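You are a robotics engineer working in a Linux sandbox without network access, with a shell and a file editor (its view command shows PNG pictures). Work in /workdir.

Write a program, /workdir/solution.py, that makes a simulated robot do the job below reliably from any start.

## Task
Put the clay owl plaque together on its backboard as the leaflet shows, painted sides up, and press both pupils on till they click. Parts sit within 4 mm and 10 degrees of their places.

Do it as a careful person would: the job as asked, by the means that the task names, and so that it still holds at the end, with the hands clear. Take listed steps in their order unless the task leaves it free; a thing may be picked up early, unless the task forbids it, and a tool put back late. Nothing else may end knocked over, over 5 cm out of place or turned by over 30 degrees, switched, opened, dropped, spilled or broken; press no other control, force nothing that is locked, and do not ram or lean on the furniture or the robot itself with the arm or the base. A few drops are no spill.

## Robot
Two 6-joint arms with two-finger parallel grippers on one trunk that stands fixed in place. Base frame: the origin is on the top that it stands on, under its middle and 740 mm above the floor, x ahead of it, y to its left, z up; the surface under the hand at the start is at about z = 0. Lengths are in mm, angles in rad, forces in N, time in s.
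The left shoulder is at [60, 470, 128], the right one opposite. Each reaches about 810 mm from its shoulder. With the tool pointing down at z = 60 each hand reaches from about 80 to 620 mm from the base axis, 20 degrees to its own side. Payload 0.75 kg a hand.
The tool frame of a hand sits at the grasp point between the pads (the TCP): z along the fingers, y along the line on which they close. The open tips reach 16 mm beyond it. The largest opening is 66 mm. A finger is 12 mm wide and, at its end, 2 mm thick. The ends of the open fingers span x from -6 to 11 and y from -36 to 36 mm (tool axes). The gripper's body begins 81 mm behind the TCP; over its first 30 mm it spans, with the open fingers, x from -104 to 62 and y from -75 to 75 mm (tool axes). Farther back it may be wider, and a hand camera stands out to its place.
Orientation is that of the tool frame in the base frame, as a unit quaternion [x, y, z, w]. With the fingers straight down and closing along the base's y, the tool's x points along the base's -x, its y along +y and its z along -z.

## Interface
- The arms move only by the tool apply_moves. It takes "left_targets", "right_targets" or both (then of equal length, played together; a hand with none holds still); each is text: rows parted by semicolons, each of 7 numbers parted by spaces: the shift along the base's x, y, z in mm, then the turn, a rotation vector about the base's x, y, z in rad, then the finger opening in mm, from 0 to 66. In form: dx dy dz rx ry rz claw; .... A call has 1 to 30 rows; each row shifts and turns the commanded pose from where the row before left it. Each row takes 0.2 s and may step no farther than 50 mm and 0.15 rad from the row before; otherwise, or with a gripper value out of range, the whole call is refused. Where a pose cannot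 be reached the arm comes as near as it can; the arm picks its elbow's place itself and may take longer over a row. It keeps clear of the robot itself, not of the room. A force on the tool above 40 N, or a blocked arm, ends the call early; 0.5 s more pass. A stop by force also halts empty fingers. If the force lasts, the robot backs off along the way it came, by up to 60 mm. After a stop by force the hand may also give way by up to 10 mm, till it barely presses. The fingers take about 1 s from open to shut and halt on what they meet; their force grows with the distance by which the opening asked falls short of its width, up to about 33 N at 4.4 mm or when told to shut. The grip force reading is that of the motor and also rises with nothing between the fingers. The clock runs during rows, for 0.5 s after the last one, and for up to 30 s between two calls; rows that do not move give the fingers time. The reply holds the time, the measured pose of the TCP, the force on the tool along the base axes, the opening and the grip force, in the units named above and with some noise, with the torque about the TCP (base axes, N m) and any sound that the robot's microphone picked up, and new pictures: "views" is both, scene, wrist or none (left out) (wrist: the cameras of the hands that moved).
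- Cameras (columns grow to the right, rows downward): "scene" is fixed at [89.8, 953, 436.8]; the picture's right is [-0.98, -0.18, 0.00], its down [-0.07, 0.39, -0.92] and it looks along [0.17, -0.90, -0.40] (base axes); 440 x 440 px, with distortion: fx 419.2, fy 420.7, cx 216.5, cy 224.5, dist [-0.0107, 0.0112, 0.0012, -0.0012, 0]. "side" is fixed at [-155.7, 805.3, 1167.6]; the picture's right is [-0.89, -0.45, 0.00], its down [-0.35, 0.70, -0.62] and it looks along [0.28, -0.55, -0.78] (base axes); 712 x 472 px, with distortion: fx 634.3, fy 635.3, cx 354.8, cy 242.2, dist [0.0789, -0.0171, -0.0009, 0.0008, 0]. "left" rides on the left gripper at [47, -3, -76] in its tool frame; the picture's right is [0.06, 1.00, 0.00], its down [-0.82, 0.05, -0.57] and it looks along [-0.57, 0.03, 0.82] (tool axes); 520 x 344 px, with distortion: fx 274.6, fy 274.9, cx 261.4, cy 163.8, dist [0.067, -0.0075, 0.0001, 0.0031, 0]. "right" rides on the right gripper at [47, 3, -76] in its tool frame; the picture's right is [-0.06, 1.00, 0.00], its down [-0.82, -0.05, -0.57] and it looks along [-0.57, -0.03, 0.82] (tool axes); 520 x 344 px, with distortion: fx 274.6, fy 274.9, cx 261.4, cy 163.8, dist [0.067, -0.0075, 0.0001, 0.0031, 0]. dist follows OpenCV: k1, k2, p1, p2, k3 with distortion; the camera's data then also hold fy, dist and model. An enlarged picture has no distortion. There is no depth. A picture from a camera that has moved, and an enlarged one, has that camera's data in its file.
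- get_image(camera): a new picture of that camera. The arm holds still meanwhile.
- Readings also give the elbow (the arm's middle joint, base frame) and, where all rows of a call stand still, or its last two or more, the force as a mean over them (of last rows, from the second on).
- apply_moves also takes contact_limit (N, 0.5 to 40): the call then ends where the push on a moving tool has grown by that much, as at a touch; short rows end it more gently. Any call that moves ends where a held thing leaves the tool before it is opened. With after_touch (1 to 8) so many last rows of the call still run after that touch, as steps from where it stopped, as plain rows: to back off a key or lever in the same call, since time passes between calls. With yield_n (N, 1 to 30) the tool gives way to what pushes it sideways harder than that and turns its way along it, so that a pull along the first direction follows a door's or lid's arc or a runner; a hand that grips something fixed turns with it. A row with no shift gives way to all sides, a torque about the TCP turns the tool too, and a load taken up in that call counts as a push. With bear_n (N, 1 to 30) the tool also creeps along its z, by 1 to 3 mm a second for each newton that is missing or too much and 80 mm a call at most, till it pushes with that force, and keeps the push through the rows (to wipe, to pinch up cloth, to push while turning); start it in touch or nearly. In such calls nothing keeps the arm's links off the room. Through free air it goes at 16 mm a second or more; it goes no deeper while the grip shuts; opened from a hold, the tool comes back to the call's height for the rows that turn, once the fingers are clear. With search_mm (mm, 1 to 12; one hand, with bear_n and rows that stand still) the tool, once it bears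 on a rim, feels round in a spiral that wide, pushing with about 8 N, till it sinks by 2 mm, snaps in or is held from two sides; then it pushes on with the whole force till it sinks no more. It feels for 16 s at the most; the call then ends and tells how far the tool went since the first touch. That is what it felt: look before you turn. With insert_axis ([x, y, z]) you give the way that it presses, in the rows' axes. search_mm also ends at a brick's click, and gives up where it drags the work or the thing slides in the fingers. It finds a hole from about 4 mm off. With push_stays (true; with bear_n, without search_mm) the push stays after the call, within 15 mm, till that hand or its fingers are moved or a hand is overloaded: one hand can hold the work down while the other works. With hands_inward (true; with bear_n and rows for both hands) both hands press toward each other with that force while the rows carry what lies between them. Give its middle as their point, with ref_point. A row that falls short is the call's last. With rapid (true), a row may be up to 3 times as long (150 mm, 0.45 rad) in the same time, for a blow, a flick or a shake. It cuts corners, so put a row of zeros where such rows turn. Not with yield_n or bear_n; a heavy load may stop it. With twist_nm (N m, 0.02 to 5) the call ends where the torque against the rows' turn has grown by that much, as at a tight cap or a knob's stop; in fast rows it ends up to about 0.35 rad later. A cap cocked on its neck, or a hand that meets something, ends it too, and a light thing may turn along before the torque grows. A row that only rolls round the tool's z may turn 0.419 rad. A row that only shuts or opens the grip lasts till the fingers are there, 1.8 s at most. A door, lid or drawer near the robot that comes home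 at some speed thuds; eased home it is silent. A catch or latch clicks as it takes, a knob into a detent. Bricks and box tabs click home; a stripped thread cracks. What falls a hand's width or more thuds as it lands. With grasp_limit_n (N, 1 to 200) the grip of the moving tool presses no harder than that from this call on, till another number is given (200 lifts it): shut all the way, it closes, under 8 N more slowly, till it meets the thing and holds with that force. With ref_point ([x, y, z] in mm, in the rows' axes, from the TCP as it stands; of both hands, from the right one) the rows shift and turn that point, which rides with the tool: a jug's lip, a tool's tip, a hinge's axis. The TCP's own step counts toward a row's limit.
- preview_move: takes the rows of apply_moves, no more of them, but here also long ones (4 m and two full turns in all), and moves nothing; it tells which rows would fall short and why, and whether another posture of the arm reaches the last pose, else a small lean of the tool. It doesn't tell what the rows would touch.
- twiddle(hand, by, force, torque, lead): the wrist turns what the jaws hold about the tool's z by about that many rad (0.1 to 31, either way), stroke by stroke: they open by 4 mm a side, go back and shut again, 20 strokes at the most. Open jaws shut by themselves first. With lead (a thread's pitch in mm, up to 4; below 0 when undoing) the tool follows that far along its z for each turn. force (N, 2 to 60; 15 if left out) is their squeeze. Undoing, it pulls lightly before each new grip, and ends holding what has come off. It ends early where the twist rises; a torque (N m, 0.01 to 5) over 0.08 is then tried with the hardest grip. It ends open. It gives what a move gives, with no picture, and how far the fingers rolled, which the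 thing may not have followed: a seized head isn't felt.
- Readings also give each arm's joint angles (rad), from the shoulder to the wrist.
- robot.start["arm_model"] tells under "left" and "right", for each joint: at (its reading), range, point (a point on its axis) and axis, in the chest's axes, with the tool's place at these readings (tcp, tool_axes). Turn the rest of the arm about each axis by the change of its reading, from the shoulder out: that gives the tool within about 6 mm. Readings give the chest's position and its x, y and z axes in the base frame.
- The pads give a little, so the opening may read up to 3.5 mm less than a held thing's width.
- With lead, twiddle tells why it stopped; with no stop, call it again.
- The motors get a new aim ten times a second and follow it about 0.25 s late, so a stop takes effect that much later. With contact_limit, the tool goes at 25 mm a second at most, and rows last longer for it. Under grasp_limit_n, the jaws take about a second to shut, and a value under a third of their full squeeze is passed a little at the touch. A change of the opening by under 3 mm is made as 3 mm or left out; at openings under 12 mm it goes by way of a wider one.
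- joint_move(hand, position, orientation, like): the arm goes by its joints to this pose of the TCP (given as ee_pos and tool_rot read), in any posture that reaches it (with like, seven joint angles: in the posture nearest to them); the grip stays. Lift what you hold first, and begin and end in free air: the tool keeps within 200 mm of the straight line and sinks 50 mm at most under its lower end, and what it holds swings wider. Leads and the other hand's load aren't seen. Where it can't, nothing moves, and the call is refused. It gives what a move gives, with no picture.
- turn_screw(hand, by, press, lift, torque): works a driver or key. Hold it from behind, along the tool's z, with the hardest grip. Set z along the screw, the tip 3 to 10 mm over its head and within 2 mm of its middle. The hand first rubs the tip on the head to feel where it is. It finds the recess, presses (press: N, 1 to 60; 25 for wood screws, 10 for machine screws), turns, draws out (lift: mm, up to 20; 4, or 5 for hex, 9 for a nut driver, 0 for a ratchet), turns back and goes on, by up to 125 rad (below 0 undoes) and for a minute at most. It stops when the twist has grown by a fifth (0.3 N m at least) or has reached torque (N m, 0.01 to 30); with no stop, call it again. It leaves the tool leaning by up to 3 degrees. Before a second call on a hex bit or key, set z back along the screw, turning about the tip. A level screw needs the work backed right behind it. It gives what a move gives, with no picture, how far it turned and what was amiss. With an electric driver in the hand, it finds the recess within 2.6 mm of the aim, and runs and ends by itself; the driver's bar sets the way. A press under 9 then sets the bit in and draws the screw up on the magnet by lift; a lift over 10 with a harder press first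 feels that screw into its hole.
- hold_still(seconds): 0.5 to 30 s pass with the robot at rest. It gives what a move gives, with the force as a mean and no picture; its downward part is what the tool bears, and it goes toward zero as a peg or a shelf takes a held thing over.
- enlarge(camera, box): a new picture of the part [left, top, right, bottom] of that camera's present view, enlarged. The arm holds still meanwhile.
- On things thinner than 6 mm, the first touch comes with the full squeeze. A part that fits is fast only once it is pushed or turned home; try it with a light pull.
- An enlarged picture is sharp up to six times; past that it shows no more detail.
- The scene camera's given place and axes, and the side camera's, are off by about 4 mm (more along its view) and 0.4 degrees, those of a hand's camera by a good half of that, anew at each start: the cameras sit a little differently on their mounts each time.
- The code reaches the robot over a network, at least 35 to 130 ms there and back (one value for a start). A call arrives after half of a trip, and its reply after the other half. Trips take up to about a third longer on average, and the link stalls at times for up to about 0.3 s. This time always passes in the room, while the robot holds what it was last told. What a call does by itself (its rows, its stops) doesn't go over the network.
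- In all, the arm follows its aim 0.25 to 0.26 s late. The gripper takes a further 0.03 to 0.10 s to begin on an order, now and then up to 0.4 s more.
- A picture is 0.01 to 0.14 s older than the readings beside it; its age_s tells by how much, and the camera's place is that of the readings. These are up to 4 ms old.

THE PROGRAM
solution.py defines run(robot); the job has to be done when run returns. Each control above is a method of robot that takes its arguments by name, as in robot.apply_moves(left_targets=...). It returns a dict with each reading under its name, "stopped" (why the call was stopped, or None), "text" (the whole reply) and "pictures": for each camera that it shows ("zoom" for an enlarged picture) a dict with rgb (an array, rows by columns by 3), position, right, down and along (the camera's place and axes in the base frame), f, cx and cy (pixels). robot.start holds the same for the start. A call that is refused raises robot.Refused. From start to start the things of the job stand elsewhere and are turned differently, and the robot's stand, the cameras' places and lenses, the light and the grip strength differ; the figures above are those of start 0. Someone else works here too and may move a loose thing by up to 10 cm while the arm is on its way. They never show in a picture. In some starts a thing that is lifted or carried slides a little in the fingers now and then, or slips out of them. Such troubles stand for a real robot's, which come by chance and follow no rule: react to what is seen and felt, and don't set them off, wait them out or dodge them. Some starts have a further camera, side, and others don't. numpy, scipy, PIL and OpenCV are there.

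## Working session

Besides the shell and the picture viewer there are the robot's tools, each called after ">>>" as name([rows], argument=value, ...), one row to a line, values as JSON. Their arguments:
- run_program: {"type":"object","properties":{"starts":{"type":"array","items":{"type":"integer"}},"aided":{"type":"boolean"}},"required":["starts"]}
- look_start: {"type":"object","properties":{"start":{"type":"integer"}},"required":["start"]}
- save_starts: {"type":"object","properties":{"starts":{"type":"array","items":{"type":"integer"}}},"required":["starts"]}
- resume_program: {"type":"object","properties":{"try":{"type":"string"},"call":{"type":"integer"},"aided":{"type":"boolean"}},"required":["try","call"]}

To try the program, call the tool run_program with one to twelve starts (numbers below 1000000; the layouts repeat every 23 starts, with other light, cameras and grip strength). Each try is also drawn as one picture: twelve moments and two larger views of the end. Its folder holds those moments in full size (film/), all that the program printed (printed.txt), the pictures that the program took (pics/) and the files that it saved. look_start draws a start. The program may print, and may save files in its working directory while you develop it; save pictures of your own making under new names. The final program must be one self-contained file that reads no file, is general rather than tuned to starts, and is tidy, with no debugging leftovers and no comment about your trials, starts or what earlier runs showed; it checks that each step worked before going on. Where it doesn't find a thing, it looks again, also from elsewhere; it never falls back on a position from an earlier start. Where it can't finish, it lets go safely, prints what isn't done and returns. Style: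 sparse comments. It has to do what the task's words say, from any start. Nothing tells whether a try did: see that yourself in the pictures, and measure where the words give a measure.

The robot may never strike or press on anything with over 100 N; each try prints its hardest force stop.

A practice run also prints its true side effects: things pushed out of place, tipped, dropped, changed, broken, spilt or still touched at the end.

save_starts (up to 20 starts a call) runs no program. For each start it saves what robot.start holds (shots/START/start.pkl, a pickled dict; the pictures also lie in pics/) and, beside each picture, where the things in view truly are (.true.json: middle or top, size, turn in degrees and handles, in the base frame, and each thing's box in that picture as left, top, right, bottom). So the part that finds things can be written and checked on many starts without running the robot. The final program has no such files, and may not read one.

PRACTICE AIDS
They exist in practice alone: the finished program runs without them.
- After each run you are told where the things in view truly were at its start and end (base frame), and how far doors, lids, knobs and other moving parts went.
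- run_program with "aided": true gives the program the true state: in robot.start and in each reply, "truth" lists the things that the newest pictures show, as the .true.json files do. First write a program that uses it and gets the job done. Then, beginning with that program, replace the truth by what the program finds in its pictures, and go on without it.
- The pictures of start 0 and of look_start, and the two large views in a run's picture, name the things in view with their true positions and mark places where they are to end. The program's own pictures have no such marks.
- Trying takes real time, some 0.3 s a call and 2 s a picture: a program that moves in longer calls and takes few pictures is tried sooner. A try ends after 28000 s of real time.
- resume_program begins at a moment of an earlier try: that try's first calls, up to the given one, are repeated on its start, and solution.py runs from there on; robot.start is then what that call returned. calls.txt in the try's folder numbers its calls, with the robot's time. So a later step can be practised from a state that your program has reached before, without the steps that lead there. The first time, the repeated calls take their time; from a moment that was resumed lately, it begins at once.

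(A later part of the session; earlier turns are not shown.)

```bash
cd /workdir && cat src/d_shapes.py src/e_arm.py
```

```text
# ---------------------------------------------------------------- the plaque and the fingers

TABLE, WOOD, BLACK = (92, 108, 90), (140, 122, 97), (35, 35, 35)


def peg(x, y, foot, top, r=3.0):
    rims = ((r, foot + 0.02), (r, top - 2.2), (0.53 * r, top))
    return np.vstack([rim(x, y, radius, z, 16) for radius, z in rims]), WOOD, 0.62


def holes(points, colour, r=3.58):
    return [slab([(x, y, r)], np.array(colour) / 4 + 4, 10.02, -0.02, 1.0, 16) for x, y in points]


def oval(x, y, yaw, length, width, colour, top=10.0):
    outline = apply(flat(x, y, yaw), rim(0, 0, 1, 0, 20) * (length, width, 0))
    return np.vstack([outline, outline + top * UP]), colour, 0.5


class Kind:
    """A shape with its origin between its holes. A grip is (x, y, line of closing, width[, extra cost])."""

    def __init__(self, name, parts, sockets=(), grips=(), round_=False):
        self.name, self.model, self.grips, self.round = name, Model(parts), grips, round_
        self.sockets = np.array([(x, y, 0.0) for x, y in sockets])
        self.colour, self.top = parts[0][1], parts[0][0][:, 2].max()
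        self.outlines = [c[:, :2] for c, colour, _ in parts if np.array_equal(colour, self.colour)]
        self.centre = (np.vstack(self.outlines).min(0) + np.vstack(self.outlines).max(0)) / 2
        self.span = norm(np.vstack(self.outlines) - self.centre, axis=1).max()
        self.area = self.stencil(0.0, 1.0).sum()
        inside = self.stencil(0.0, 2.5)
        spots = (np.argwhere(inside > 0.99)[:, ::-1] - len(inside) // 2) * 2.5 + self.centre
        self.sole = np.array([(*p, 0) for p in spots if all(norm(p - socket) > 4.5 for socket in sockets)])

    def stencil(self, yaw, cell):
        half = int((self.span + 8) / cell) + 1
        mask = np.zeros((8 * half + 4, 8 * half + 4), np.uint8)
        for outline in self.outlines:
            points = (outline - self.centre) @ rot_z(yaw)[:2, :2].T * 4 / cell + 4 * half + 1.5
            cv2.fillConvexPoly(mask, cv2.convexHull(points.round().astype(np.int32)), 1)
        return cv2.resize(mask.astype(np.float32), None, fx=0.25, fy=0.25, interpolation=cv2.INTER_AREA)


PAIR, EYES = [(0, 9.5), (0, -9.5)], [(24, 0), (-24, 0)]


def wing(size, side, length, colour, grip):
    tips = [(13.13, 6.85 - length), (-0.06, 12.59 - length), (-13.25, 19.84 - length)]
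    y = tips[2][1]
    outline = np.vstack([rim(0, 1.42, 20.1, 0)[8:17, :2], rim(17.81, 19.35, 2.17, 0)[:5, :2], [(19.98, y), (-20.1, y)]])
    parts = [slab([(*p, 0) for p in outline], colour)]
    parts += [slab([(*tip, 6.85), (tip[0], y + 2, 6.85)], colour) for tip in tips] + holes(PAIR, colour)
    grips = [(0, at, 0, 40, abs(at - grip) / 5) for at in (grip, 2, grip - 15) if at > y + 3]
    return Kind(f"{size} {side} wing", parts if side == "left" else mirrored(parts), PAIR, grips)


def breast(size, length, colour, grip):
    y = 12.63 - length
    parts = [slab(both_sides([(25.83, 19.32, 2.21), (28.04, y, 0)]), colour)]
    parts += [slab([(*tip, 9.62)], colour) for tip in ((18.42, y), (-18.42, y), (0, y - 3))]
    grips = [(0, at, 0, 56, abs(at - grip) / 3) for at in (grip, grip + 14, grip - 14) if at > y + 3]
    grips += [(0, (21.5 - length) / 2, PI / 2, 21.5 + length, 3)] if length < 35 else []
    return Kind(f"{size} breast piece", parts + holes(PAIR, colour), PAIR, grips)


def head(colour=(88, 56, 44)):
    ear = [slab([(64.8, 39.28, 2.62), (37.85, 27.96, 0), (60.5, -11.8, 0)], colour)]
    parts = [slab(both_sides([(39.28, -7.35, 22.9), (49.85, 27.96, 0)]), colour)] + ear + mirrored(ear)
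    return Kind("head", parts + holes(EYES, colour), EYES, [(x, -1.1, PI / 2, 58.2) for x in (-24, -16, 16, 24)])


def face(colour=(185, 172, 150)):
    parts = [slab([(*eye, 25.03)], colour, n=48) for eye in EYES]
    parts += [slab(both_sides([(0, -30.06, 2.24), (11.85, -16.04, 0), (0, 9.57, 2.24)]), colour)]
    parts += holes(EYES, colour) + [peg(0, y, 10, 19, 2.53) for y in (-12, -22)]
    return Kind("face", parts, EYES, [(x, 0, a * DEG, 50) for x, _ in EYES for a in (75, 90, 105)])


def branch(colour=(100, 78, 62), leaf=(62, 115, 55)):
    spine = [(-77.8, 1.9, 13.07), (-39.7, -1.07, 13.07), (30.7, 0, 13.07), (78, 2.95, 13.05)]
    sockets = [(58, 0), (-58, 0)]
    parts = [slab(spine[i:i + 2], colour) for i in range(3)]
    parts += [oval(-71.5, 17.75, 2.13, 13.1, 6.5, leaf, 9.8), oval(73.9, 20.06, 0.94, 13.1, 6.5, leaf, 9.8)]
    parts += holes(sockets, colour, 3.45) + [peg(x, 3.8, 10, 19, 2.53) for x in (-23.5, -11.5, 11.5, 23.5)]
    return Kind("branch", parts, sockets, [(x, x / 66 - 0.47, PI / 2 + 0.015, 26.1, abs(x) / 3) for x in (0, -22, 22)])


def foot(colour=(165, 112, 35)):
    sockets = [(6, 0), (-6, 0)]
    parts = [slab(both_sides([(8.4, 2.4, 4.14), (12.54, -4.95, 0)]), colour)]
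    parts += [oval(x, -7.03, PI / 2, 9.05, 4.48, colour) for x in (-8.2, 0, 8.2)]
    parts += [slab([(x, -9.3, 0.8), (x, -12.7, 0.8)], (60, 40, 15), 10.03, 9, 1.0) for x in (-8.2, 0, 8.2)]
    return Kind("foot", parts + holes(sockets, colour, 2.97), sockets, [(0, -2.5, 0, 25.2), (0, -4.77, PI / 2, 22.6, 6)])


def beak(colour=(170, 88, 35)):
    corners = both_sides([(0, 12.45, 1.69), (6.31, 2.15, 1.69), (4.5, -7.85, 1.69), (0, -14.65, 1.69)])
    sockets = [(0, 5), (0, -5)]
    parts = [slab(corners, colour, 13, n=16)] + holes(sockets, colour, 2.97)
    return Kind("beak", parts, sockets, [(0, 1.2, 0, 16), (0, -1.1, PI / 2, 30.5, 15)])


def ring(colour=(185, 155, 40)):
    parts = [slab([(0, 0, 14.92)], colour)] + holes([(0, 0)], colour)
    return Kind("eye ring", parts, [(0, 0)], [(0, 0, 0, 29.8)], True)


def pupil(colour=(30, 30, 29)):
    dome = np.vstack([rim(0, 0, r, z, 32) for r, z in ((8.5, 0), (8.5, 8), (7.8, 9.45), (5.3, 11.3), (2.5, 12.5))])
    return Kind("pupil", [(dome, colour, 1.0)], [(0, 0)], [(0, 0, 0, 17)], True)


BODY_Y, EYE_Y, BRANCH_Y = 23.74, 79.29, -102.74
DECK, BODY_PEGS, EYE_PEGS, BRANCH_PEGS = 14.0, 44.0, 52.0, 24.4


def backboard(colour=(120, 142, 152)):
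    parts = [slab(both_sides([(70.87, y, 25.63) for y in (105.87, -105.87)]), colour, DECK, -30, n=16)]
    parts += [peg(x, BODY_Y + y, DECK, BODY_PEGS) for x in (-52, 0, 52) for _, y in PAIR]
    parts += [peg(x, EYE_Y, DECK, EYE_PEGS) for x, _ in EYES]
    parts += [peg(x, BRANCH_Y, DECK, BRANCH_PEGS) for x in (58, -58)]
    return Kind("backboard", parts)


class Seat:
    """Where a piece belongs on the board, how high the pegs for it stand, and which other piece bears them."""

    def __init__(self, kind, x, y, layer, tips, host=None):
        self.kind, self.T, self.tips, self.host = kind, flat(x, y, 0, DECK + 10 * layer), tips, host
        self.piece, self.snaps, self.clicks_before, self.presses = None, kind.name == "pupil", np.inf, 0


def leaflet_steps():
    def layer(n, size, wing_size, breast_size):
        return [Seat(wing(size, "left", *wing_size), -52, BODY_Y, n, BODY_PEGS),
                Seat(wing(size, "right", *wing_size), 52, BODY_Y, n, BODY_PEGS),
                Seat(breast(size, *breast_size), 0, BODY_Y, n, BODY_PEGS)]

    feet, rings, pupils = foot(), ring(), pupil()
    perch, mask = Seat(branch(), 0, BRANCH_Y, 0, BRANCH_PEGS), Seat(face(), 0, EYE_Y, 1, EYE_PEGS)
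    return [layer(0, "long", (88.25, (88, 58, 46), -22), (107.07, (180, 145, 88), -28)),
            [perch, Seat(head(), 0, EYE_Y, 0, EYE_PEGS)],
            layer(1, "medium", (58.23, (130, 74, 48), -12), (69.15, (195, 172, 125), -15)),
            [Seat(feet, x, BRANCH_Y + 3.8, 1, DECK + 19, perch) for x in (-17.5, 17.5)] + [mask],
            layer(2, "short", (30.3, (175, 110, 50), -4.5), (31.06, (195, 186, 168), -3)),
            [Seat(beak(), 0, EYE_Y - 17, 2, DECK + 29, mask)]
            + [Seat(rings, x, EYE_Y, 2, EYE_PEGS) for x, _ in EYES],
            [Seat(pupils, x, EYE_Y, 3, EYE_PEGS) for x, _ in EYES]]


TIP = np.array([4.35, 0, 16.0])
PADS = pose(TIP - 4 * UP)


def blade(z, margin=0.0):
    """The corners of a cut through the finger on the +y side, at no opening."""
    k = (16 - z) / 25.06
    corners = np.array([(-0.69, -0.15), (9.38, -0.15), (9.38, 1.15), (-0.69, 1.15)])
    corners += k * np.array([(-8.56, 2.27), (5.32, 2.95), (4.94, 11.32), (-8.56, 11.32)])
    return np.c_[corners + margin * np.array([(-1, -1), (1, -1), (1, 1), (-1, 1)]), np.full(4, z + margin)]


def finger_models():
    knuckle = [(25 + x, y, z - 51) for x, z, _ in rim(0, 0, 7, 0, 12) for y in (6, 26)]
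    knuckle += [(x, y, -70) for x in (-10, 20) for y in (5, 28)]
    root = [(x, y, -72) for x in (-26, 10) for y in (5, 26)]
    parts = [(np.vstack([blade(16, 0.4), blade(-40, 0.4), root]), BLACK, 1.0), (np.array(knuckle), BLACK, 1.0)]
    return [Model([(c * (1, side, 1), *look) for c, *look in parts], 50) for side in (1, -1)]


def fingertips(opening):
    corners = np.vstack([blade(16), blade(-9)]) + (0, opening / 2, 0)
    return Model([(corners * (1, side, 1), BLACK, 1.0) for side in (1, -1)], 0.5, cut=-9)


@functools.cache
def hand_points(opening):
    """Points on the fingers and on the gripper's body, in the tool's frame."""
    cuts = [blade(z) for z in (*range(16, 3, -1), *range(2, -30, -3), -36, -45)]
    side = np.array([a + t * (b - a) for c in cuts for a, b in (c[:2], c[2:]) for t in np.linspace(0, 1, 7)])
    side[:, 1] += opening / 2
    body = [(x, y, z) for x in np.linspace(-104, 62, 7) for y in np.linspace(-75, 75, 5) for z in (-81, -111)
            if x > -60 or abs(y) < 40]
    body += [(x, y, z) for x in (-140, -110, 55) for y in (-35, 0, 35) for z in (-110, -145, -185)]
    return np.vstack([side, side * (1, -1, 1)]), np.array(body, float)


# ---------------------------------------------------------------- the arms

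UPPER, BEND, FORE, WRIST = 305.9, 0.1974, 300.0, 199.7
LIMITS = np.array([[-2.9, -1.7, 0.62, -2.9, 0.3, -2.9], [2.9, 1.12, 3.0, 2.9, 2.1, 2.9]])
DOWN = pose(R=np.diag([-1.0, 1, -1]))
WIDE = 66.0
STIFFNESS = 118e3  # of a joint, N mm / rad

# The robot keeps these balls (x, y, z, radius) round its hands off these posts (x, y, radius, height) of its stand.
BALLS = np.array([(-77, 0, -107, 46), (24, 0, -86, 46)]
                 + [ball for s in (1, -1) for ball in ((-2, 57 * s, -90, 42), (1, 37 * s, -34, 42))])
POSTS = np.array([(0, 0, 31, 65), (-13, 0, 0, 400)]
                 + [(60, y, *size) for y in (470, -470) for size in ((97, 73), (9, 220))])


def aimed(x, y, z, heading, tilt=0.0):
    """The tool pointing down, its camera looking toward heading and its fingers leaning that way by tilt."""
    return flat(x, y, heading, z) @ pose(R=rot_y(-tilt)) @ DOWN


def heading_of(T):
    return np.arctan2(-T[0, 1], T[1, 1])


def blend(A, B, t, turn=0.0):
    """The pose at the share t of the way from A to B, turning about the vertical by turn."""
    rest = rotvec(rot_z(-turn) @ B[:3, :3] @ A[:3, :3].T)
    return pose(A[:3, 3] + t * (B[:3, 3] - A[:3, 3]), rot_z(t * turn) @ rot(t * rest) @ A[:3, :3])


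class Halted(Exception):
    """A move was cut short."""


class Arm:
    """One arm. It learns how far its readings are off (errors) and how far its joints trail their aim (lag)."""

    def __init__(self, robot, side):
        self.robot, self.side = robot, side
        self.sign = 1 if side == "left" else -1
        self.shoulder = np.array([60, 470 * self.sign, 128.0])
        self.errors, self.lag = np.zeros(9), np.zeros(6)
        self.play = np.array([-0.025, 0.0])  # the shoulder's lag as it lifts and as it lowers
        self.slack = 0.0  # where the first joint's aim stands within its play
        self.claw, self.held, self.free_push, self.clicks, self.parked = WIDE, None, 5.0, 0, False
        self.note(robot.start)
        self.aim, self.synced = self.reading, False
        self.lens = inv(self.reading) @ Picture(robot.start["pictures"][side]).T
        self.table_tone, self.last_look, self.calibrated = None, self.q, False

    def forward(self, q):
        base = rot_z(q[0])
        fore = base @ rot_y(q[1] + q[2])
        R = fore @ rot_z(q[3]) @ rot_y(q[4]) @ rot_z(q[5])
        return pose(self.shoulder + UPPER * (base @ rot_y(q[1] + BEND))[:, 2] + FORE * fore[:, 2] + WRIST * R[:, 2], R)

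    def joints(self, T):
        w = T[:3, 3] - WRIST * T[:3, 2] - self.shoulder
        d, base, lean = norm(w), np.arctan2(w[1], w[0]), np.arctan2(np.hypot(w[0], w[1]), w[2])
        upper = lean - np.arccos(min(1, (UPPER ** 2 + d * d - FORE ** 2) / (2 * UPPER * d)))
        fore = lean + np.arccos(np.clip((FORE ** 2 + d * d - UPPER ** 2) / (2 * FORE * d), -1, 1))
        M = (rot_z(base) @ rot_y(fore)).T @ T[:3, :3]
        return np.array([base, upper - BEND, fore - upper + BEND, np.arctan2(M[1, 2], M[0, 2]),
                         np.arccos(np.clip(M[2, 2], -1, 1)), np.arctan2(M[2, 1], -M[2, 0])])

    def jacobian(self):
        T = self.forward(self.q)
        return np.array([between(T, self.forward(self.q + step)) for step in np.eye(6) * 1e-5]).T * 1e5

    @property
    def tool(self):
        return pose(self.errors[6:]) @ self.forward(self.q + self.errors[:6])

    def needed(self, T):
        """The joint readings at which the tool is truly at T."""
        return self.joints(pose(-self.errors[6:]) @ T) - self.errors[:6]

    def leeway(self, q):
        """How far the hand is from the robot's own stand."""
        middles = apply(self.forward(q), BALLS[:, :3])[:, None]
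        beside, above = norm(middles[..., :2] - POSTS[:, :2], axis=2) - POSTS[:, 2], middles[..., 2] - POSTS[:, 3]
        return (np.hypot(np.maximum(beside, 0), np.maximum(above, 0)) - BALLS[:, 3:]).min()

    def strain(self, T, wall):
        """How far the arm would be past its limits, in its stand, or with its elbow in the wall on the right."""
        q = self.needed(T)
        elbow = self.shoulder[1] + (rot_z(q[0]) @ rot_y(q[1]) @ (-20, 0, 300))[1] - 25 * abs(np.cos(q[0]))
        return (np.maximum(0, np.maximum(LIMITS[0] - q, q - LIMITS[1])).sum()
                + (max(0, 2 - self.leeway(q)) + max(0, wall + 3 - elbow)) / 300)

    def note(self, reply):
        turn = Rotation.from_quat(reply[self.side + "_tool_rot"]).as_matrix()
        self.reading = pose(reply[self.side + "_ee_pos"], turn)
        self.q, self.opening = self.joints(self.reading), reply[self.side + "_grip_width"]
        self.push = reply.get(self.side + "_mean force", reply[self.side + "_contact_force"])[2]
        self.clicks += any(sound in str(reply.get("heard")) for sound in ("snap", "click"))
        self.reply = reply

    def picture(self):
        self.send([self.aim], views="wrist")
        picture = Picture(self.reply["pictures"][self.side])
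        picture.lens, picture.T = self.lens, self.tool @ self.lens
        return picture

    def send(self, aims, **options):
        rows = []
        for aim in aims:
            step = between(self.aim, aim)
            n = int(max(norm(step[:3]) / 48, norm(step[3:]) / 0.148)) + 1
            rows += [" ".join(f"{v:.6f}" for v in (*step / n, self.claw))] * n
            self.aim = aim
        for i in range(0, len(rows), 30):
            reply = self.robot.apply_moves(**{self.side + "_targets": ";".join(rows[i:i + 30])}, **options)
            self.note(reply)
            if reply["stopped"] or "out of reach" in reply["text"]:
                self.aim, self.synced = self.reading, False
                raise Halted(reply["stopped"] or "out of reach")

    def sync(self):
        """Sets the aim to a known pose; only in free air."""
        if not self.synced:
            aim = self.forward(self.q + self.lag + np.eye(6)[1] * self.play.mean())
            try:
                self.note(self.robot.joint_move(hand=self.side, position=aim[:3, 3].tolist(),
                                                orientation=Rotation.from_matrix(aim[:3, :3]).as_quat().tolist()))
                self.aim, self.synced = aim, True
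            except self.robot.Refused:
                pass

    def grip(self, opening):
        self.claw = float(np.clip(opening, 0, WIDE))
        self.send([self.aim] * 2)

    def leg(self, A, B, pace=32.0):
        """Poses from A to B, one a row, turning the way that the last joint can."""
        change = self.needed(B) - self.needed(A)
        turn = change[0] - change[5] + wrap(heading_of(B) - heading_of(A) - change[0] + change[5])
        lean = norm(rotvec(rot_z(-turn) @ B[:3, :3] @ A[:3, :3].T))
        n = int(max(norm(B[:3, 3] - A[:3, 3]) / pace, np.hypot(turn, lean) / 0.125)) + 3
        speeds = np.minimum(np.minimum(np.arange(1, n + 1), np.arange(n, 0, -1)), 3)
        return [blend(A, B, t, turn) for t in np.cumsum(speeds) / speeds.sum()]

    def follow(self, start, poses, lead):
        """Aims the joints by lead ahead of the poses, the shoulder across its play wherever it turns back."""
        angle, aims, run, before, twist = start[1], [], 0.0, self.q[0], self.joints(self.aim)[0]
        for T in poses:
            goal = self.needed(T)
            change = goal[1] - angle
            if abs(change) > 0.003:
                lead[1] = max(lead[1], self.play[1]) if change > 0 else min(lead[1], self.play[0])
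                angle, run = goal[1], change + run * (change * run > 0)
            aims.append(self.forward(goal + lead))
        self.send(aims + aims[-1:] * 2)
        self.slack = np.clip(self.slack + self.joints(self.aim)[0] - twist - self.q[0] + before, -0.002, 0.002)
        return run

    def learn(self, run, sunk):
        lag = self.joints(self.aim) - self.q
        if sunk > 4:
            self.free_push = self.push
        if abs(run) > 0.008:
            self.play[int(run > 0)] += 0.6 * np.clip(lag[1] - self.play[int(run > 0)], -0.02, 0.02)
            self.play[int(run < 0)] = self.play[int(run > 0)] - np.sign(run) * max(np.diff(self.play)[0], 0.015)
        self.lag += 0.25 * (np.clip(lag, -0.03, 0.03) - self.lag) * (1, 0, 1, 1, 1, 1)

    def glide(self, poses):
        lead = self.lag + np.eye(6)[1] * np.clip(self.joints(self.aim)[1] - self.q[1], *self.play)
        self.learn(self.follow(self.q, poses, lead), poses[-min(4, len(poses))][2, 3] - poses[-1][2, 3])

    def nudge(self, step):
        """Moves the aim by as much as moves the tool by this step."""
        n, start = int(norm(step[:3]) / 6) + 1, self.tool
        poses = [nudged(start, step * (i + 1) / n) for i in range(n)]
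        lead, swing = self.joints(self.aim) - self.q, self.needed(poses[-1])[0] - self.q[0]
        lead[0] += 0.002 * np.sign(swing) * (abs(swing) > 0.0008) - self.slack
        self.follow(self.q, poses, lead)

    def bear(self, force):
        """Sets the aim deeper such that the soft joints push straight down by this much more."""
        self.send([self.forward(self.joints(self.aim) - force * self.jacobian()[2] / STIFFNESS)] * 3)

    def wipe(self, way, force):
        """Bears on what is under the fingertips and takes them along a way."""
        n = int(norm(way) / 5) + 1
        self.send([self.aim] * 8 + [pose(way * (i + 1) / n) @ self.aim for i in range(n)], bear_n=force)
        self.aim, self.synced = self.reading, False

    def steer(self, target):
        """One correcting move in free air; what is within the joints' scatter is left."""
        miss, angle, height = between(self.tool, target), self.q[1], self.tool[2, 3]
        self.nudge(miss - np.clip(miss, -spread(0.1, 0.1, 0.25, 0.1), spread(0.1, 0.1, 0.25, 0.1)))
        self.learn(self.q[1] - angle, height - self.tool[2, 3])
```

```bash
cd /workdir && cat src/f_room.py src/g_find.py
```

```text
# ---------------------------------------------------------------- what stands where

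CELL = 1.5
GRID = np.stack(np.meshgrid(np.arange(0, 800, CELL), np.arange(-700, 620, CELL), indexing="ij"), -1)
ARM_DOUBT = np.r_[np.array([0.7, 0.7, 0.7, 3, 3, 3]) * DEG, 3, 3, 3]
ON_TABLE, ON_PEGS = spread(8, 0.1, 0.1, 6), spread(0.4, 0.03, 0.05, 1)
NEAR_SEAT, FREE = spread(1.5, 3, 3, 3), spread(4, 4, 6, 6)
FINGERS = finger_models()


class Piece(Body):
    def __init__(self, kind, T, own=ON_TABLE):
        super().__init__(kind.model, T, own)
        self.kind, self.merit, self.tries = kind, 0.0, 0

    @property
    def place(self):
        return apply(self.T, (*self.kind.centre, 5))[:2]


class Bench:
    """The arms' errors and the places of the board and the pieces, all refined by every picture."""

    def __init__(self, robot):
        self.arms = [Arm(robot, "left"), Arm(robot, "right")]
        self.doubt = np.diag(np.r_[ARM_DOUBT, ARM_DOUBT, 1, 1, 1] ** 2)
        self.board, self.loose, self.mounted = None, [], []

    @property
    def plaque(self):
        return [self.board] + self.mounted if self.board else []

    def hand(self, arm):
        half = (arm.opening + 1.5 * bool(arm.held)) / 2
        fingers = [Body(model, pose((0, side * half, 0)), carried=True, measured=False)
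                   for model, side in zip(FINGERS, (1, -1))]
        return fingers + ([arm.held] if arm.held else [])

    def calibrate(self, arm, picture):
        """Finds how the camera truly sits over the open fingers."""
        tips = Body(fingertips(arm.opening), np.eye(4), spread(3, 3, 0.3, 0.3), carried=True)
        fit(picture, Body(None, arm.tool), [tips], np.eye(1), (8, 4, 2.5, 2), 16)
        if tips.seen(0.75):
            arm.lens = picture.lens = inv(tips.T) @ arm.lens
            arm.calibrated = True
        picture.T = arm.tool @ arm.lens

    def loosen_board(self, shift, degrees):
        self.doubt[18:, 18:] += np.diag([shift, shift, degrees * DEG]) ** 2

    def eye(self, arm):
        basis, first = np.zeros((6, 21)), 9 * self.arms.index(arm)
        basis[:, first:first + 9] = np.c_[arm.jacobian(), np.eye(6, 3)]
        return Body(None, arm.tool, basis=basis)

    def with_board(self, point):
        return np.c_[np.zeros((6, 18)), np.eye(6, 2), np.r_[np.cross(UP, point - self.board.T[:3, 3]), UP]]

    def blur(self, arm, picture):
        """By how many pixels the board's expected place in a picture is in doubt."""
        eye, point = self.eye(arm), picture.T[:3, 3] + picture.T[:3, 2] * picture.T[2, 3] / -picture.T[2, 2]
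        moves = eye.basis[:3] + np.cross(eye.basis[3:].T, point - eye.T[:3, 3]).T - self.with_board(point)[:3]
        return np.sqrt(np.trace(moves @ self.doubt @ moves.T)) * picture.f[0] / norm(point - picture.T[:3, 3])

    def trial(self, arm, picture, bodies, slack=0.0):
        """Fits copies of the bodies, searching slack pixels farther than the doubt calls for."""
        copies = [copy.copy(b) for b in bodies]
        for body, original in zip(copies, bodies):
            if original in self.plaque:
                body.basis = self.with_board(body.T[:3, 3])
        picture.T = arm.tool @ arm.lens
        sweep = 2 * round(min(1.3 * self.blur(arm, picture) + slack / 2 + 2, 22))
        reaches = [r for r in (14, 8) if r < sweep / 2] + [5, 3, 2.5]
        step, doubt = fit(picture, self.eye(arm), copies, self.doubt, reaches, sweep)
        return dict(zip(bodies, copies)), step, doubt

    def accept(self, arm, picture, fitted, step, doubt):
        self.doubt = doubt
        for i, each in enumerate(self.arms):
            each.errors = each.errors + step[9 * i:9 * i + 9]
        picture.T = arm.tool @ arm.lens
        for body, result in fitted.items():
            body.edges, body.support = result.edges, result.support
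            if result.seen(0.5, 15) or body is self.board:
                body.T = result.T
            elif result.basis is not None:
                body.T = nudged(body.T, result.basis @ step)

    def drift(self, arm):
        """The errors change a little with the posture."""
        share = 0.012 + 0.06 * min(1, norm((arm.q - arm.last_look)[:5]))
        i = np.arange(9) + 9 * self.arms.index(arm)
        self.doubt[i, i] += (share * np.r_[np.array([1, 1, 1, 2, 2, 2]) * DEG, 12, 12, 12]) ** 2
        arm.last_look = arm.q

    def update(self, arm, picture, slack=0.0):
        """Refines everything from a picture; returns the things that it fails to show where they should be."""
        bodies, missing, supports = self.plaque + self.loose + self.hand(arm), [], {}
        for _ in range(2):
            fitted, step, doubt = self.trial(arm, picture, bodies, slack)
            absent = [b for b in bodies if fitted[b].edges >= 25 and fitted[b].support < 0.4]
            if self.board in absent:
                absent = list(set(absent + self.mounted))
            if not absent:
                break
            missing += absent
            supports.update({b: min(fitted[b].support, 0.4) for b in absent})
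            bodies = [b for b in bodies if b not in absent]
        self.accept(arm, picture, fitted, step, doubt)
        for body in missing:
            body.support = supports[body]
        return missing


# ---------------------------------------------------------------- finding things

SURE = 1.25


def table_tone(picture):
    """The commonest tone among the greenest parts of a picture."""
    tones = picture.tones[::4, ::4].reshape(-1, 3)
    tones = tones[tones[:, 0] > np.percentile(tones[:, 0], 90) - 0.45]
    green = -np.maximum(tones[:, 1], tones[:, 2] - 0.05)
    guess = np.median(tones[green >= np.percentile(green, 85)], 0)
    for _ in range(3):
        guess = np.median(tones[norm((tones - guess) * (0.3, 1, 1), axis=1) < 0.06], 0)
    return guess


def mismatch(tones, colour):
    """How unlike a colour these tones, taken relative to the table's, are."""
    expected = tone(colour) - tone(TABLE)
    width = 0.075 + 0.14 * norm(expected[..., 1:], axis=-1, keepdims=True)
    return norm((tones - expected) / np.where((True, False, False), 0.22, width), axis=-1)


def likeness(tones, colour):
    return np.clip(1.6 - 0.55 * mismatch(tones, colour), 0, 1)


def grown(mask, cells):
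    return cv2.dilate(mask.astype(np.uint8), cv2.getStructuringElement(cv2.MORPH_ELLIPSE, (2 * cells + 1,) * 2)) > 0


@functools.cache
def stencils(kind):
    """For each yaw, weights over the kind's outline and over a border round it."""
    table = []
    for yaw in np.linspace(0, 2 * PI, 1 if kind.round else int(np.clip(kind.span * 1.3, 36, 90)), endpoint=False):
        inner = kind.stencil(yaw, CELL).T.copy()
        border = cv2.dilate(inner, cv2.getStructuringElement(cv2.MORPH_ELLIPSE, (9, 9))) - inner
        table.append((yaw, inner / inner.sum(), border / border.sum()))
    return table


class Chart:
    """A picture laid out on the level of the tops of things that lie on floor; tones are relative to the table's."""

    def __init__(self, picture, table, hand, known, floor=0.0):
        z = floor + 10
        X = apply(inv(picture.T), np.dstack([GRID, np.full(GRID.shape[:2], z)]))
        uv = picture.pixels(X).astype(np.float32)

        def under(bodies, margin):
            mask = grown(picture.cover(bodies), margin).astype(np.uint8)
            return cv2.remap(mask, uv, None, cv2.INTER_NEAREST) > 0

        self.floor, self.camera, self.tones = floor, picture.T[:3, 3], lookup(picture.tones, uv) - table
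        self.seen = picture.holds(uv, 3) & (X[..., 2] > 30) & ~under(hand, 4)
        self.seen &= norm(X, axis=-1) < 2.4 * (picture.T[2, 3] - z)
        hue = norm(self.tones[..., 1:], axis=-1)
        self.table = self.seen & (hue < 0.075) & (abs(self.tones[..., 0] + 0.1) < 0.27)
        self.odd = self.seen & ~self.table & ~under(known, 2)

    def likeness(self, kind):
        like = np.zeros(self.odd.shape, np.float32)
        like[self.odd] = likeness(self.tones[self.odd], kind.colour)
        return like

    def guesses(self, kind, whole=True):
        """Scores and poses at which patches of the kind's colour fit its outline."""
        like, found, half = self.likeness(kind), [], len(stencils(kind)[0][1]) // 2
        mask = cv2.morphologyEx((like > 0.5).astype(np.uint8), cv2.MORPH_OPEN, np.ones((2, 2), np.uint8))
        for y, x, h, w, cells in cv2.connectedComponentsWithStats(mask)[2][1:]:
            if not (0.55 if whole else 0.08) < cells * CELL ** 2 / kind.area < 5:
                continue
            inset, slack = np.minimum(half, (w // 2, h // 2)), half // 5 + 2 if whole else half * 2 // 3
            a, b = (x, y) + inset - half - slack, (x + w, y + h) - inset + half + slack + 1
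            ids = np.ix_(*[np.clip(np.arange(a[i], b[i]), 0, like.shape[i] - 1) for i in (0, 1)])
            table, best = self.table[ids].astype(np.float32), []
            for yaw, inner, border in stencils(kind):
                score = (cv2.matchTemplate(like[ids] - table, inner, cv2.TM_CCORR)
                         + cv2.matchTemplate(table / 2 - like[ids], border, cv2.TM_CCORR))
                i, j = np.unravel_index(score.argmax(), score.shape)
                seen = self.seen[ids][i:i + len(inner), j:j + len(inner)]
                spot = GRID[0, 0] + (a + (i, j) + half) * CELL
                spot += (self.camera[:2] - spot) * (kind.top - 10) / (self.camera[2] - self.floor - 10)
                T = flat(*spot, yaw, self.floor) @ flat(*-kind.centre)
                best.append((score.max() / 1.5, T, not whole or np.sum(border * seen) > 0.88))
            scores = np.array([score for score, _, _ in best])
            peaks = np.nonzero((scores >= np.roll(scores, 1)) & (scores >= np.roll(scores, -1)))[0]
            found += [best[i][:2] for i in peaks[np.argsort(-scores[peaks])][:4]
                      if scores[i] > scores.max() - 0.1 and best[i][2]]
        return found

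    def pieces(self, picture, kinds, others, own=ON_TABLE):
        """The pieces whose edges bear out a guess."""
        eye, rivals, found = Body(None, picture.T @ inv(picture.lens)), [], []
        guesses = [(score, Piece(kind, T, own)) for kind in kinds for score, T in self.guesses(kind) if score > 0.4]
        for score, piece in guesses:
            near = [s for s, p in guesses if norm(p.place - piece.place) < 0.5 * piece.kind.span]
            if score > max(near) - 0.25:
                hiding = [Body(b.model, b.T, carried=b.carried, measured=False) for b in others
                          if b.carried or norm(b.T[:2, 3] - piece.place) < b.model.radius + piece.kind.span + 40]
                fit(picture, eye, [piece] + hiding, np.eye(1), (4, 2.5))
                piece.merit = score / 2 + piece.support
                if piece.seen(0.72, 15):
                    rivals.append(piece)
        for piece in sorted(rivals, key=lambda p: -p.merit):
            if all(norm(p.place - piece.place) > 0.45 * max(p.kind.span, piece.kind.span) for p in found):
                found.append(piece)
        return found


def find_stray(picture, table, kind, hand, known, place, seat):
    """A piece that has fallen near a place; it may lie tilted or on its edge, and on top of the known things."""
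    eye, tries = Body(None, picture.T @ inv(picture.lens)), []
    backdrop = hand + [Body(b.model, b.T, measured=False) for b in known]
    alike = [b for b in known if norm(tone(b.kind.colour) - tone(kind.colour)) < 0.2]
    middle, ground = pose((*kind.centre, kind.top / 2)), Relief.of(known, place, 0, 260, 1.0)
    sizes = [(0, 24), (0.35, 6), (0.65, 3)] + [(1.1, 3), (PI / 2, 2)] * bool(kind.span < 20)
    leans = [middle @ pose(R=rot(size * rot_z(a)[:, 0])) @ inv(middle) for size, step in sizes for a in HEADINGS[::step]]
    flip = middle @ pose(R=rot_y(PI)) @ inv(middle)
    pixels = np.moveaxis(np.mgrid[:picture.size[0]:2, :picture.size[1]:2], 0, -1).reshape(-1, 2)
    _, owner, colours = cast(backdrop, picture, picture.rays(pixels))
    tones = picture.tones[pixels[:, 1], pixels[:, 0]] - table
    plain = (owner < 0) | (owner >= len(hand))
    own = np.minimum(mismatch(tones, kind.colour), mismatch(tones, 0.6 * np.array(kind.colour)))
    gain = np.clip(mismatch(tones, colours) - own, -2, 2)

    def judge(piece):
        """A penalty if the piece can't lie so or hasn't its colour, and how much better it explains the picture."""
        gaps = ground.gaps(apply(piece.T, kind.sole))
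        uv = picture.pixels(apply(piece.local(picture), np.vstack([kind.sole + z * UP for z in (3, 9)])))
        ids = (uv[picture.holds(uv, 2)] / 2).round().astype(int) @ ((picture.size[1] + 1) // 2, 1)
        ids = ids[plain[ids]]
        if len(ids) < 0.4 * len(uv):
            return -5, 0
        flaws = (np.percentile(gaps, 12) + 2) / 4, (6 - gaps.min()) / 8, 1.7 - own[ids].mean(), gain[ids].mean() + 0.1
        return np.minimum(0, flaws).sum(), gain[ids].mean()

    def pattern(piece):
        """How well its holes and painted marks agree with the light and dark within its outline."""
        v, u = np.nonzero(cv2.erode(picture.cover([piece]), np.ones((3, 3), np.uint8)))
        rendered = tone(cast([piece] + backdrop, picture, picture.rays(np.c_[u, v]))[2])[:, 0]
        a, b = (x - x.sum() / max(len(x), 1) for x in (rendered, picture.tones[v, u, 0]))
        return a @ b / (norm(a) * norm(b) + 0.1)

    def refine(piece, reaches, sweep):
        fit(picture, eye, [piece] + backdrop, np.eye(1), reaches, sweep)
        piece.merit = (piece.support - 0.45) * piece.edges ** 0.5 + np.dot(judge(piece), (2, 1)) - lean_of(piece.T) / 3
        return piece

    for floor, left_out in itertools.product((3, 20, 38), (alike, []) if alike else ([],)):
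        for score, T in Chart(picture, table, hand, left_out, floor).guesses(kind, whole=False):
            for lean in leans:
                piece = Piece(kind, T @ lean, 2 * FREE)
                piece.merit = 3 * score + np.dot(judge(piece), (0.3, 1.5)) - norm(piece.place - place) / 100
                tries.append(piece)
    tries.append(refine(Piece(kind, seat, FREE), (8, 4), 6))
    for count, reaches, sweep in ((120, (8, 4), 6), (30, (8, 4, 3), 0), (12, (5, 3, 2.5), 0), (4, (4, 2.5), 0)):
        tries = sorted(tries, key=lambda p: -p.merit)[:count]
        tries += [Piece(kind, p.T @ flip, p.own) for p in tries if count < 100]
        tries = [refine(p, reaches, sweep) for p in tries]
    best = max(tries, key=lambda p: p.merit + 4 * pattern(p))
    say("  stray?", best.place.round(), int(best.T[2, 3]), round(lean_of(best.T) / DEG), best.T[:3, 2].round(1), int(best.edges), round(float(best.support), 2), np.round(judge(best), 2), [(round(p.merit,1),round(float(pattern(p)),2)) for p in (best,refine(Piece(kind,best.T@flip,FREE),(4,2.5),0))])
    if best.seen(0.8, 20) and judge(best)[0] > -0.4:
        best.own, best.merit = FREE, SURE + 0.1
        return best


class Relief:
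    """Heights over a grid."""

    def __init__(self, origin, cell, heights):
        self.origin, self.cell, self.heights = origin, cell, heights

    @classmethod
    def of(cls, bodies, centre, margin, half=160, cell=0.4):
        relief = cls(centre[:2] - half, cell, np.zeros((int(2 * half / cell),) * 2, np.float32))
        for corners in sorted((apply(b.T, c) for b in bodies for c in b.model.convex), key=lambda c: c[:, 2].max()):
            relief.fill(corners, corners[:, 2].max())
        return relief.widened(margin)

    def fill(self, corners, height):
        hull = cv2.convexHull(((corners[:, 1::-1] - self.origin[::-1]) / self.cell).round().astype(np.int32))
        cv2.fillConvexPoly(self.heights, hull, float(height))

    def widened(self, margin):
        disc = cv2.getStructuringElement(cv2.MORPH_ELLIPSE, (2 * round(margin / self.cell) + 1,) * 2)
        return Relief(self.origin, self.cell, cv2.dilate(self.heights, disc))

    def gaps(self, points):
        """How far the points are above it."""
        i, j = np.clip(((points[:, :2] - self.origin) / self.cell + 0.5).astype(int), 0,
                       np.array(self.heights.shape) - 1).T
        return points[:, 2] - self.heights[i, j]

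    def gap(self, points):
        return self.gaps(points).min()


class Room:
    """What has been seen of the table, and what rises from it: the robot's stand, the leaflet, the wall."""

    STEP = 4
    SPOTS = GRID[::STEP, ::STEP]

    def __init__(self):
        self.bare, self.taken, self.hint = np.zeros((3,) + self.SPOTS.shape[:2], bool)
        self.looked = np.zeros(self.SPOTS.shape[:2])
        self.shape()

    def note(self, chart, kinds):
        def coarse(mask):
            return cv2.blur(mask.astype(np.float32), (self.STEP, self.STEP))[::self.STEP, ::self.STEP] > 0.7

        seen = coarse(chart.seen)
        self.bare |= coarse(chart.seen & ~chart.odd)
        self.taken |= coarse(chart.odd)
        self.hint[seen] = coarse(sum((chart.likeness(kind) > 0.5 for kind in kinds), chart.odd * 0) > 0)[seen]
        self.looked += np.minimum(cv2.distanceTransform(seen.astype(np.uint8), cv2.DIST_L2, 3) / 5, 1)
        self.shape()

    def shape(self):
        x, y = np.moveaxis(self.SPOTS, -1, 0)
        solid = (self.taken & ~self.bare).astype(np.uint8)
        leaflet = cv2.morphologyEx(solid * (x > 480), cv2.MORPH_OPEN, np.ones((3, 25), np.uint8))
        heights = np.minimum(np.maximum.accumulate(leaflet, 0).cumsum(0) * 2 * CELL * self.STEP, 290)
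        self.wall = y[0, np.sum(self.bare & (x > 170), 0) >= 6].min(initial=-530) - 3
        heights[y < self.wall] = 600
        for *centre, radius, height in ((0, 0, 54, 70), (60, 470, 112, 70), (60, -470, 112, 70)):
            heights = np.maximum(heights, height * (norm(self.SPOTS - centre, axis=-1) < radius))
        self.relief = Relief(self.SPOTS[0, 0], CELL * self.STEP, heights.astype(np.float32))
        self.near, self.far = self.relief.widened(6), self.relief.widened(24)

    def wanted(self):
        """How much a look at each spot promises."""
        x, y = np.moveaxis(self.SPOTS, -1, 0)
        likely = (self.near.heights == 0) * (x > 25) * (0.1 + (x < 660) * (y > -590) * (y < 520))
        return likely * (0.15 ** self.looked + 25 * self.hint * 0.35 ** self.looked)

    def forget(self, place, radius):
        self.looked[norm(self.SPOTS - place, axis=-1) < radius] = -0.7
```

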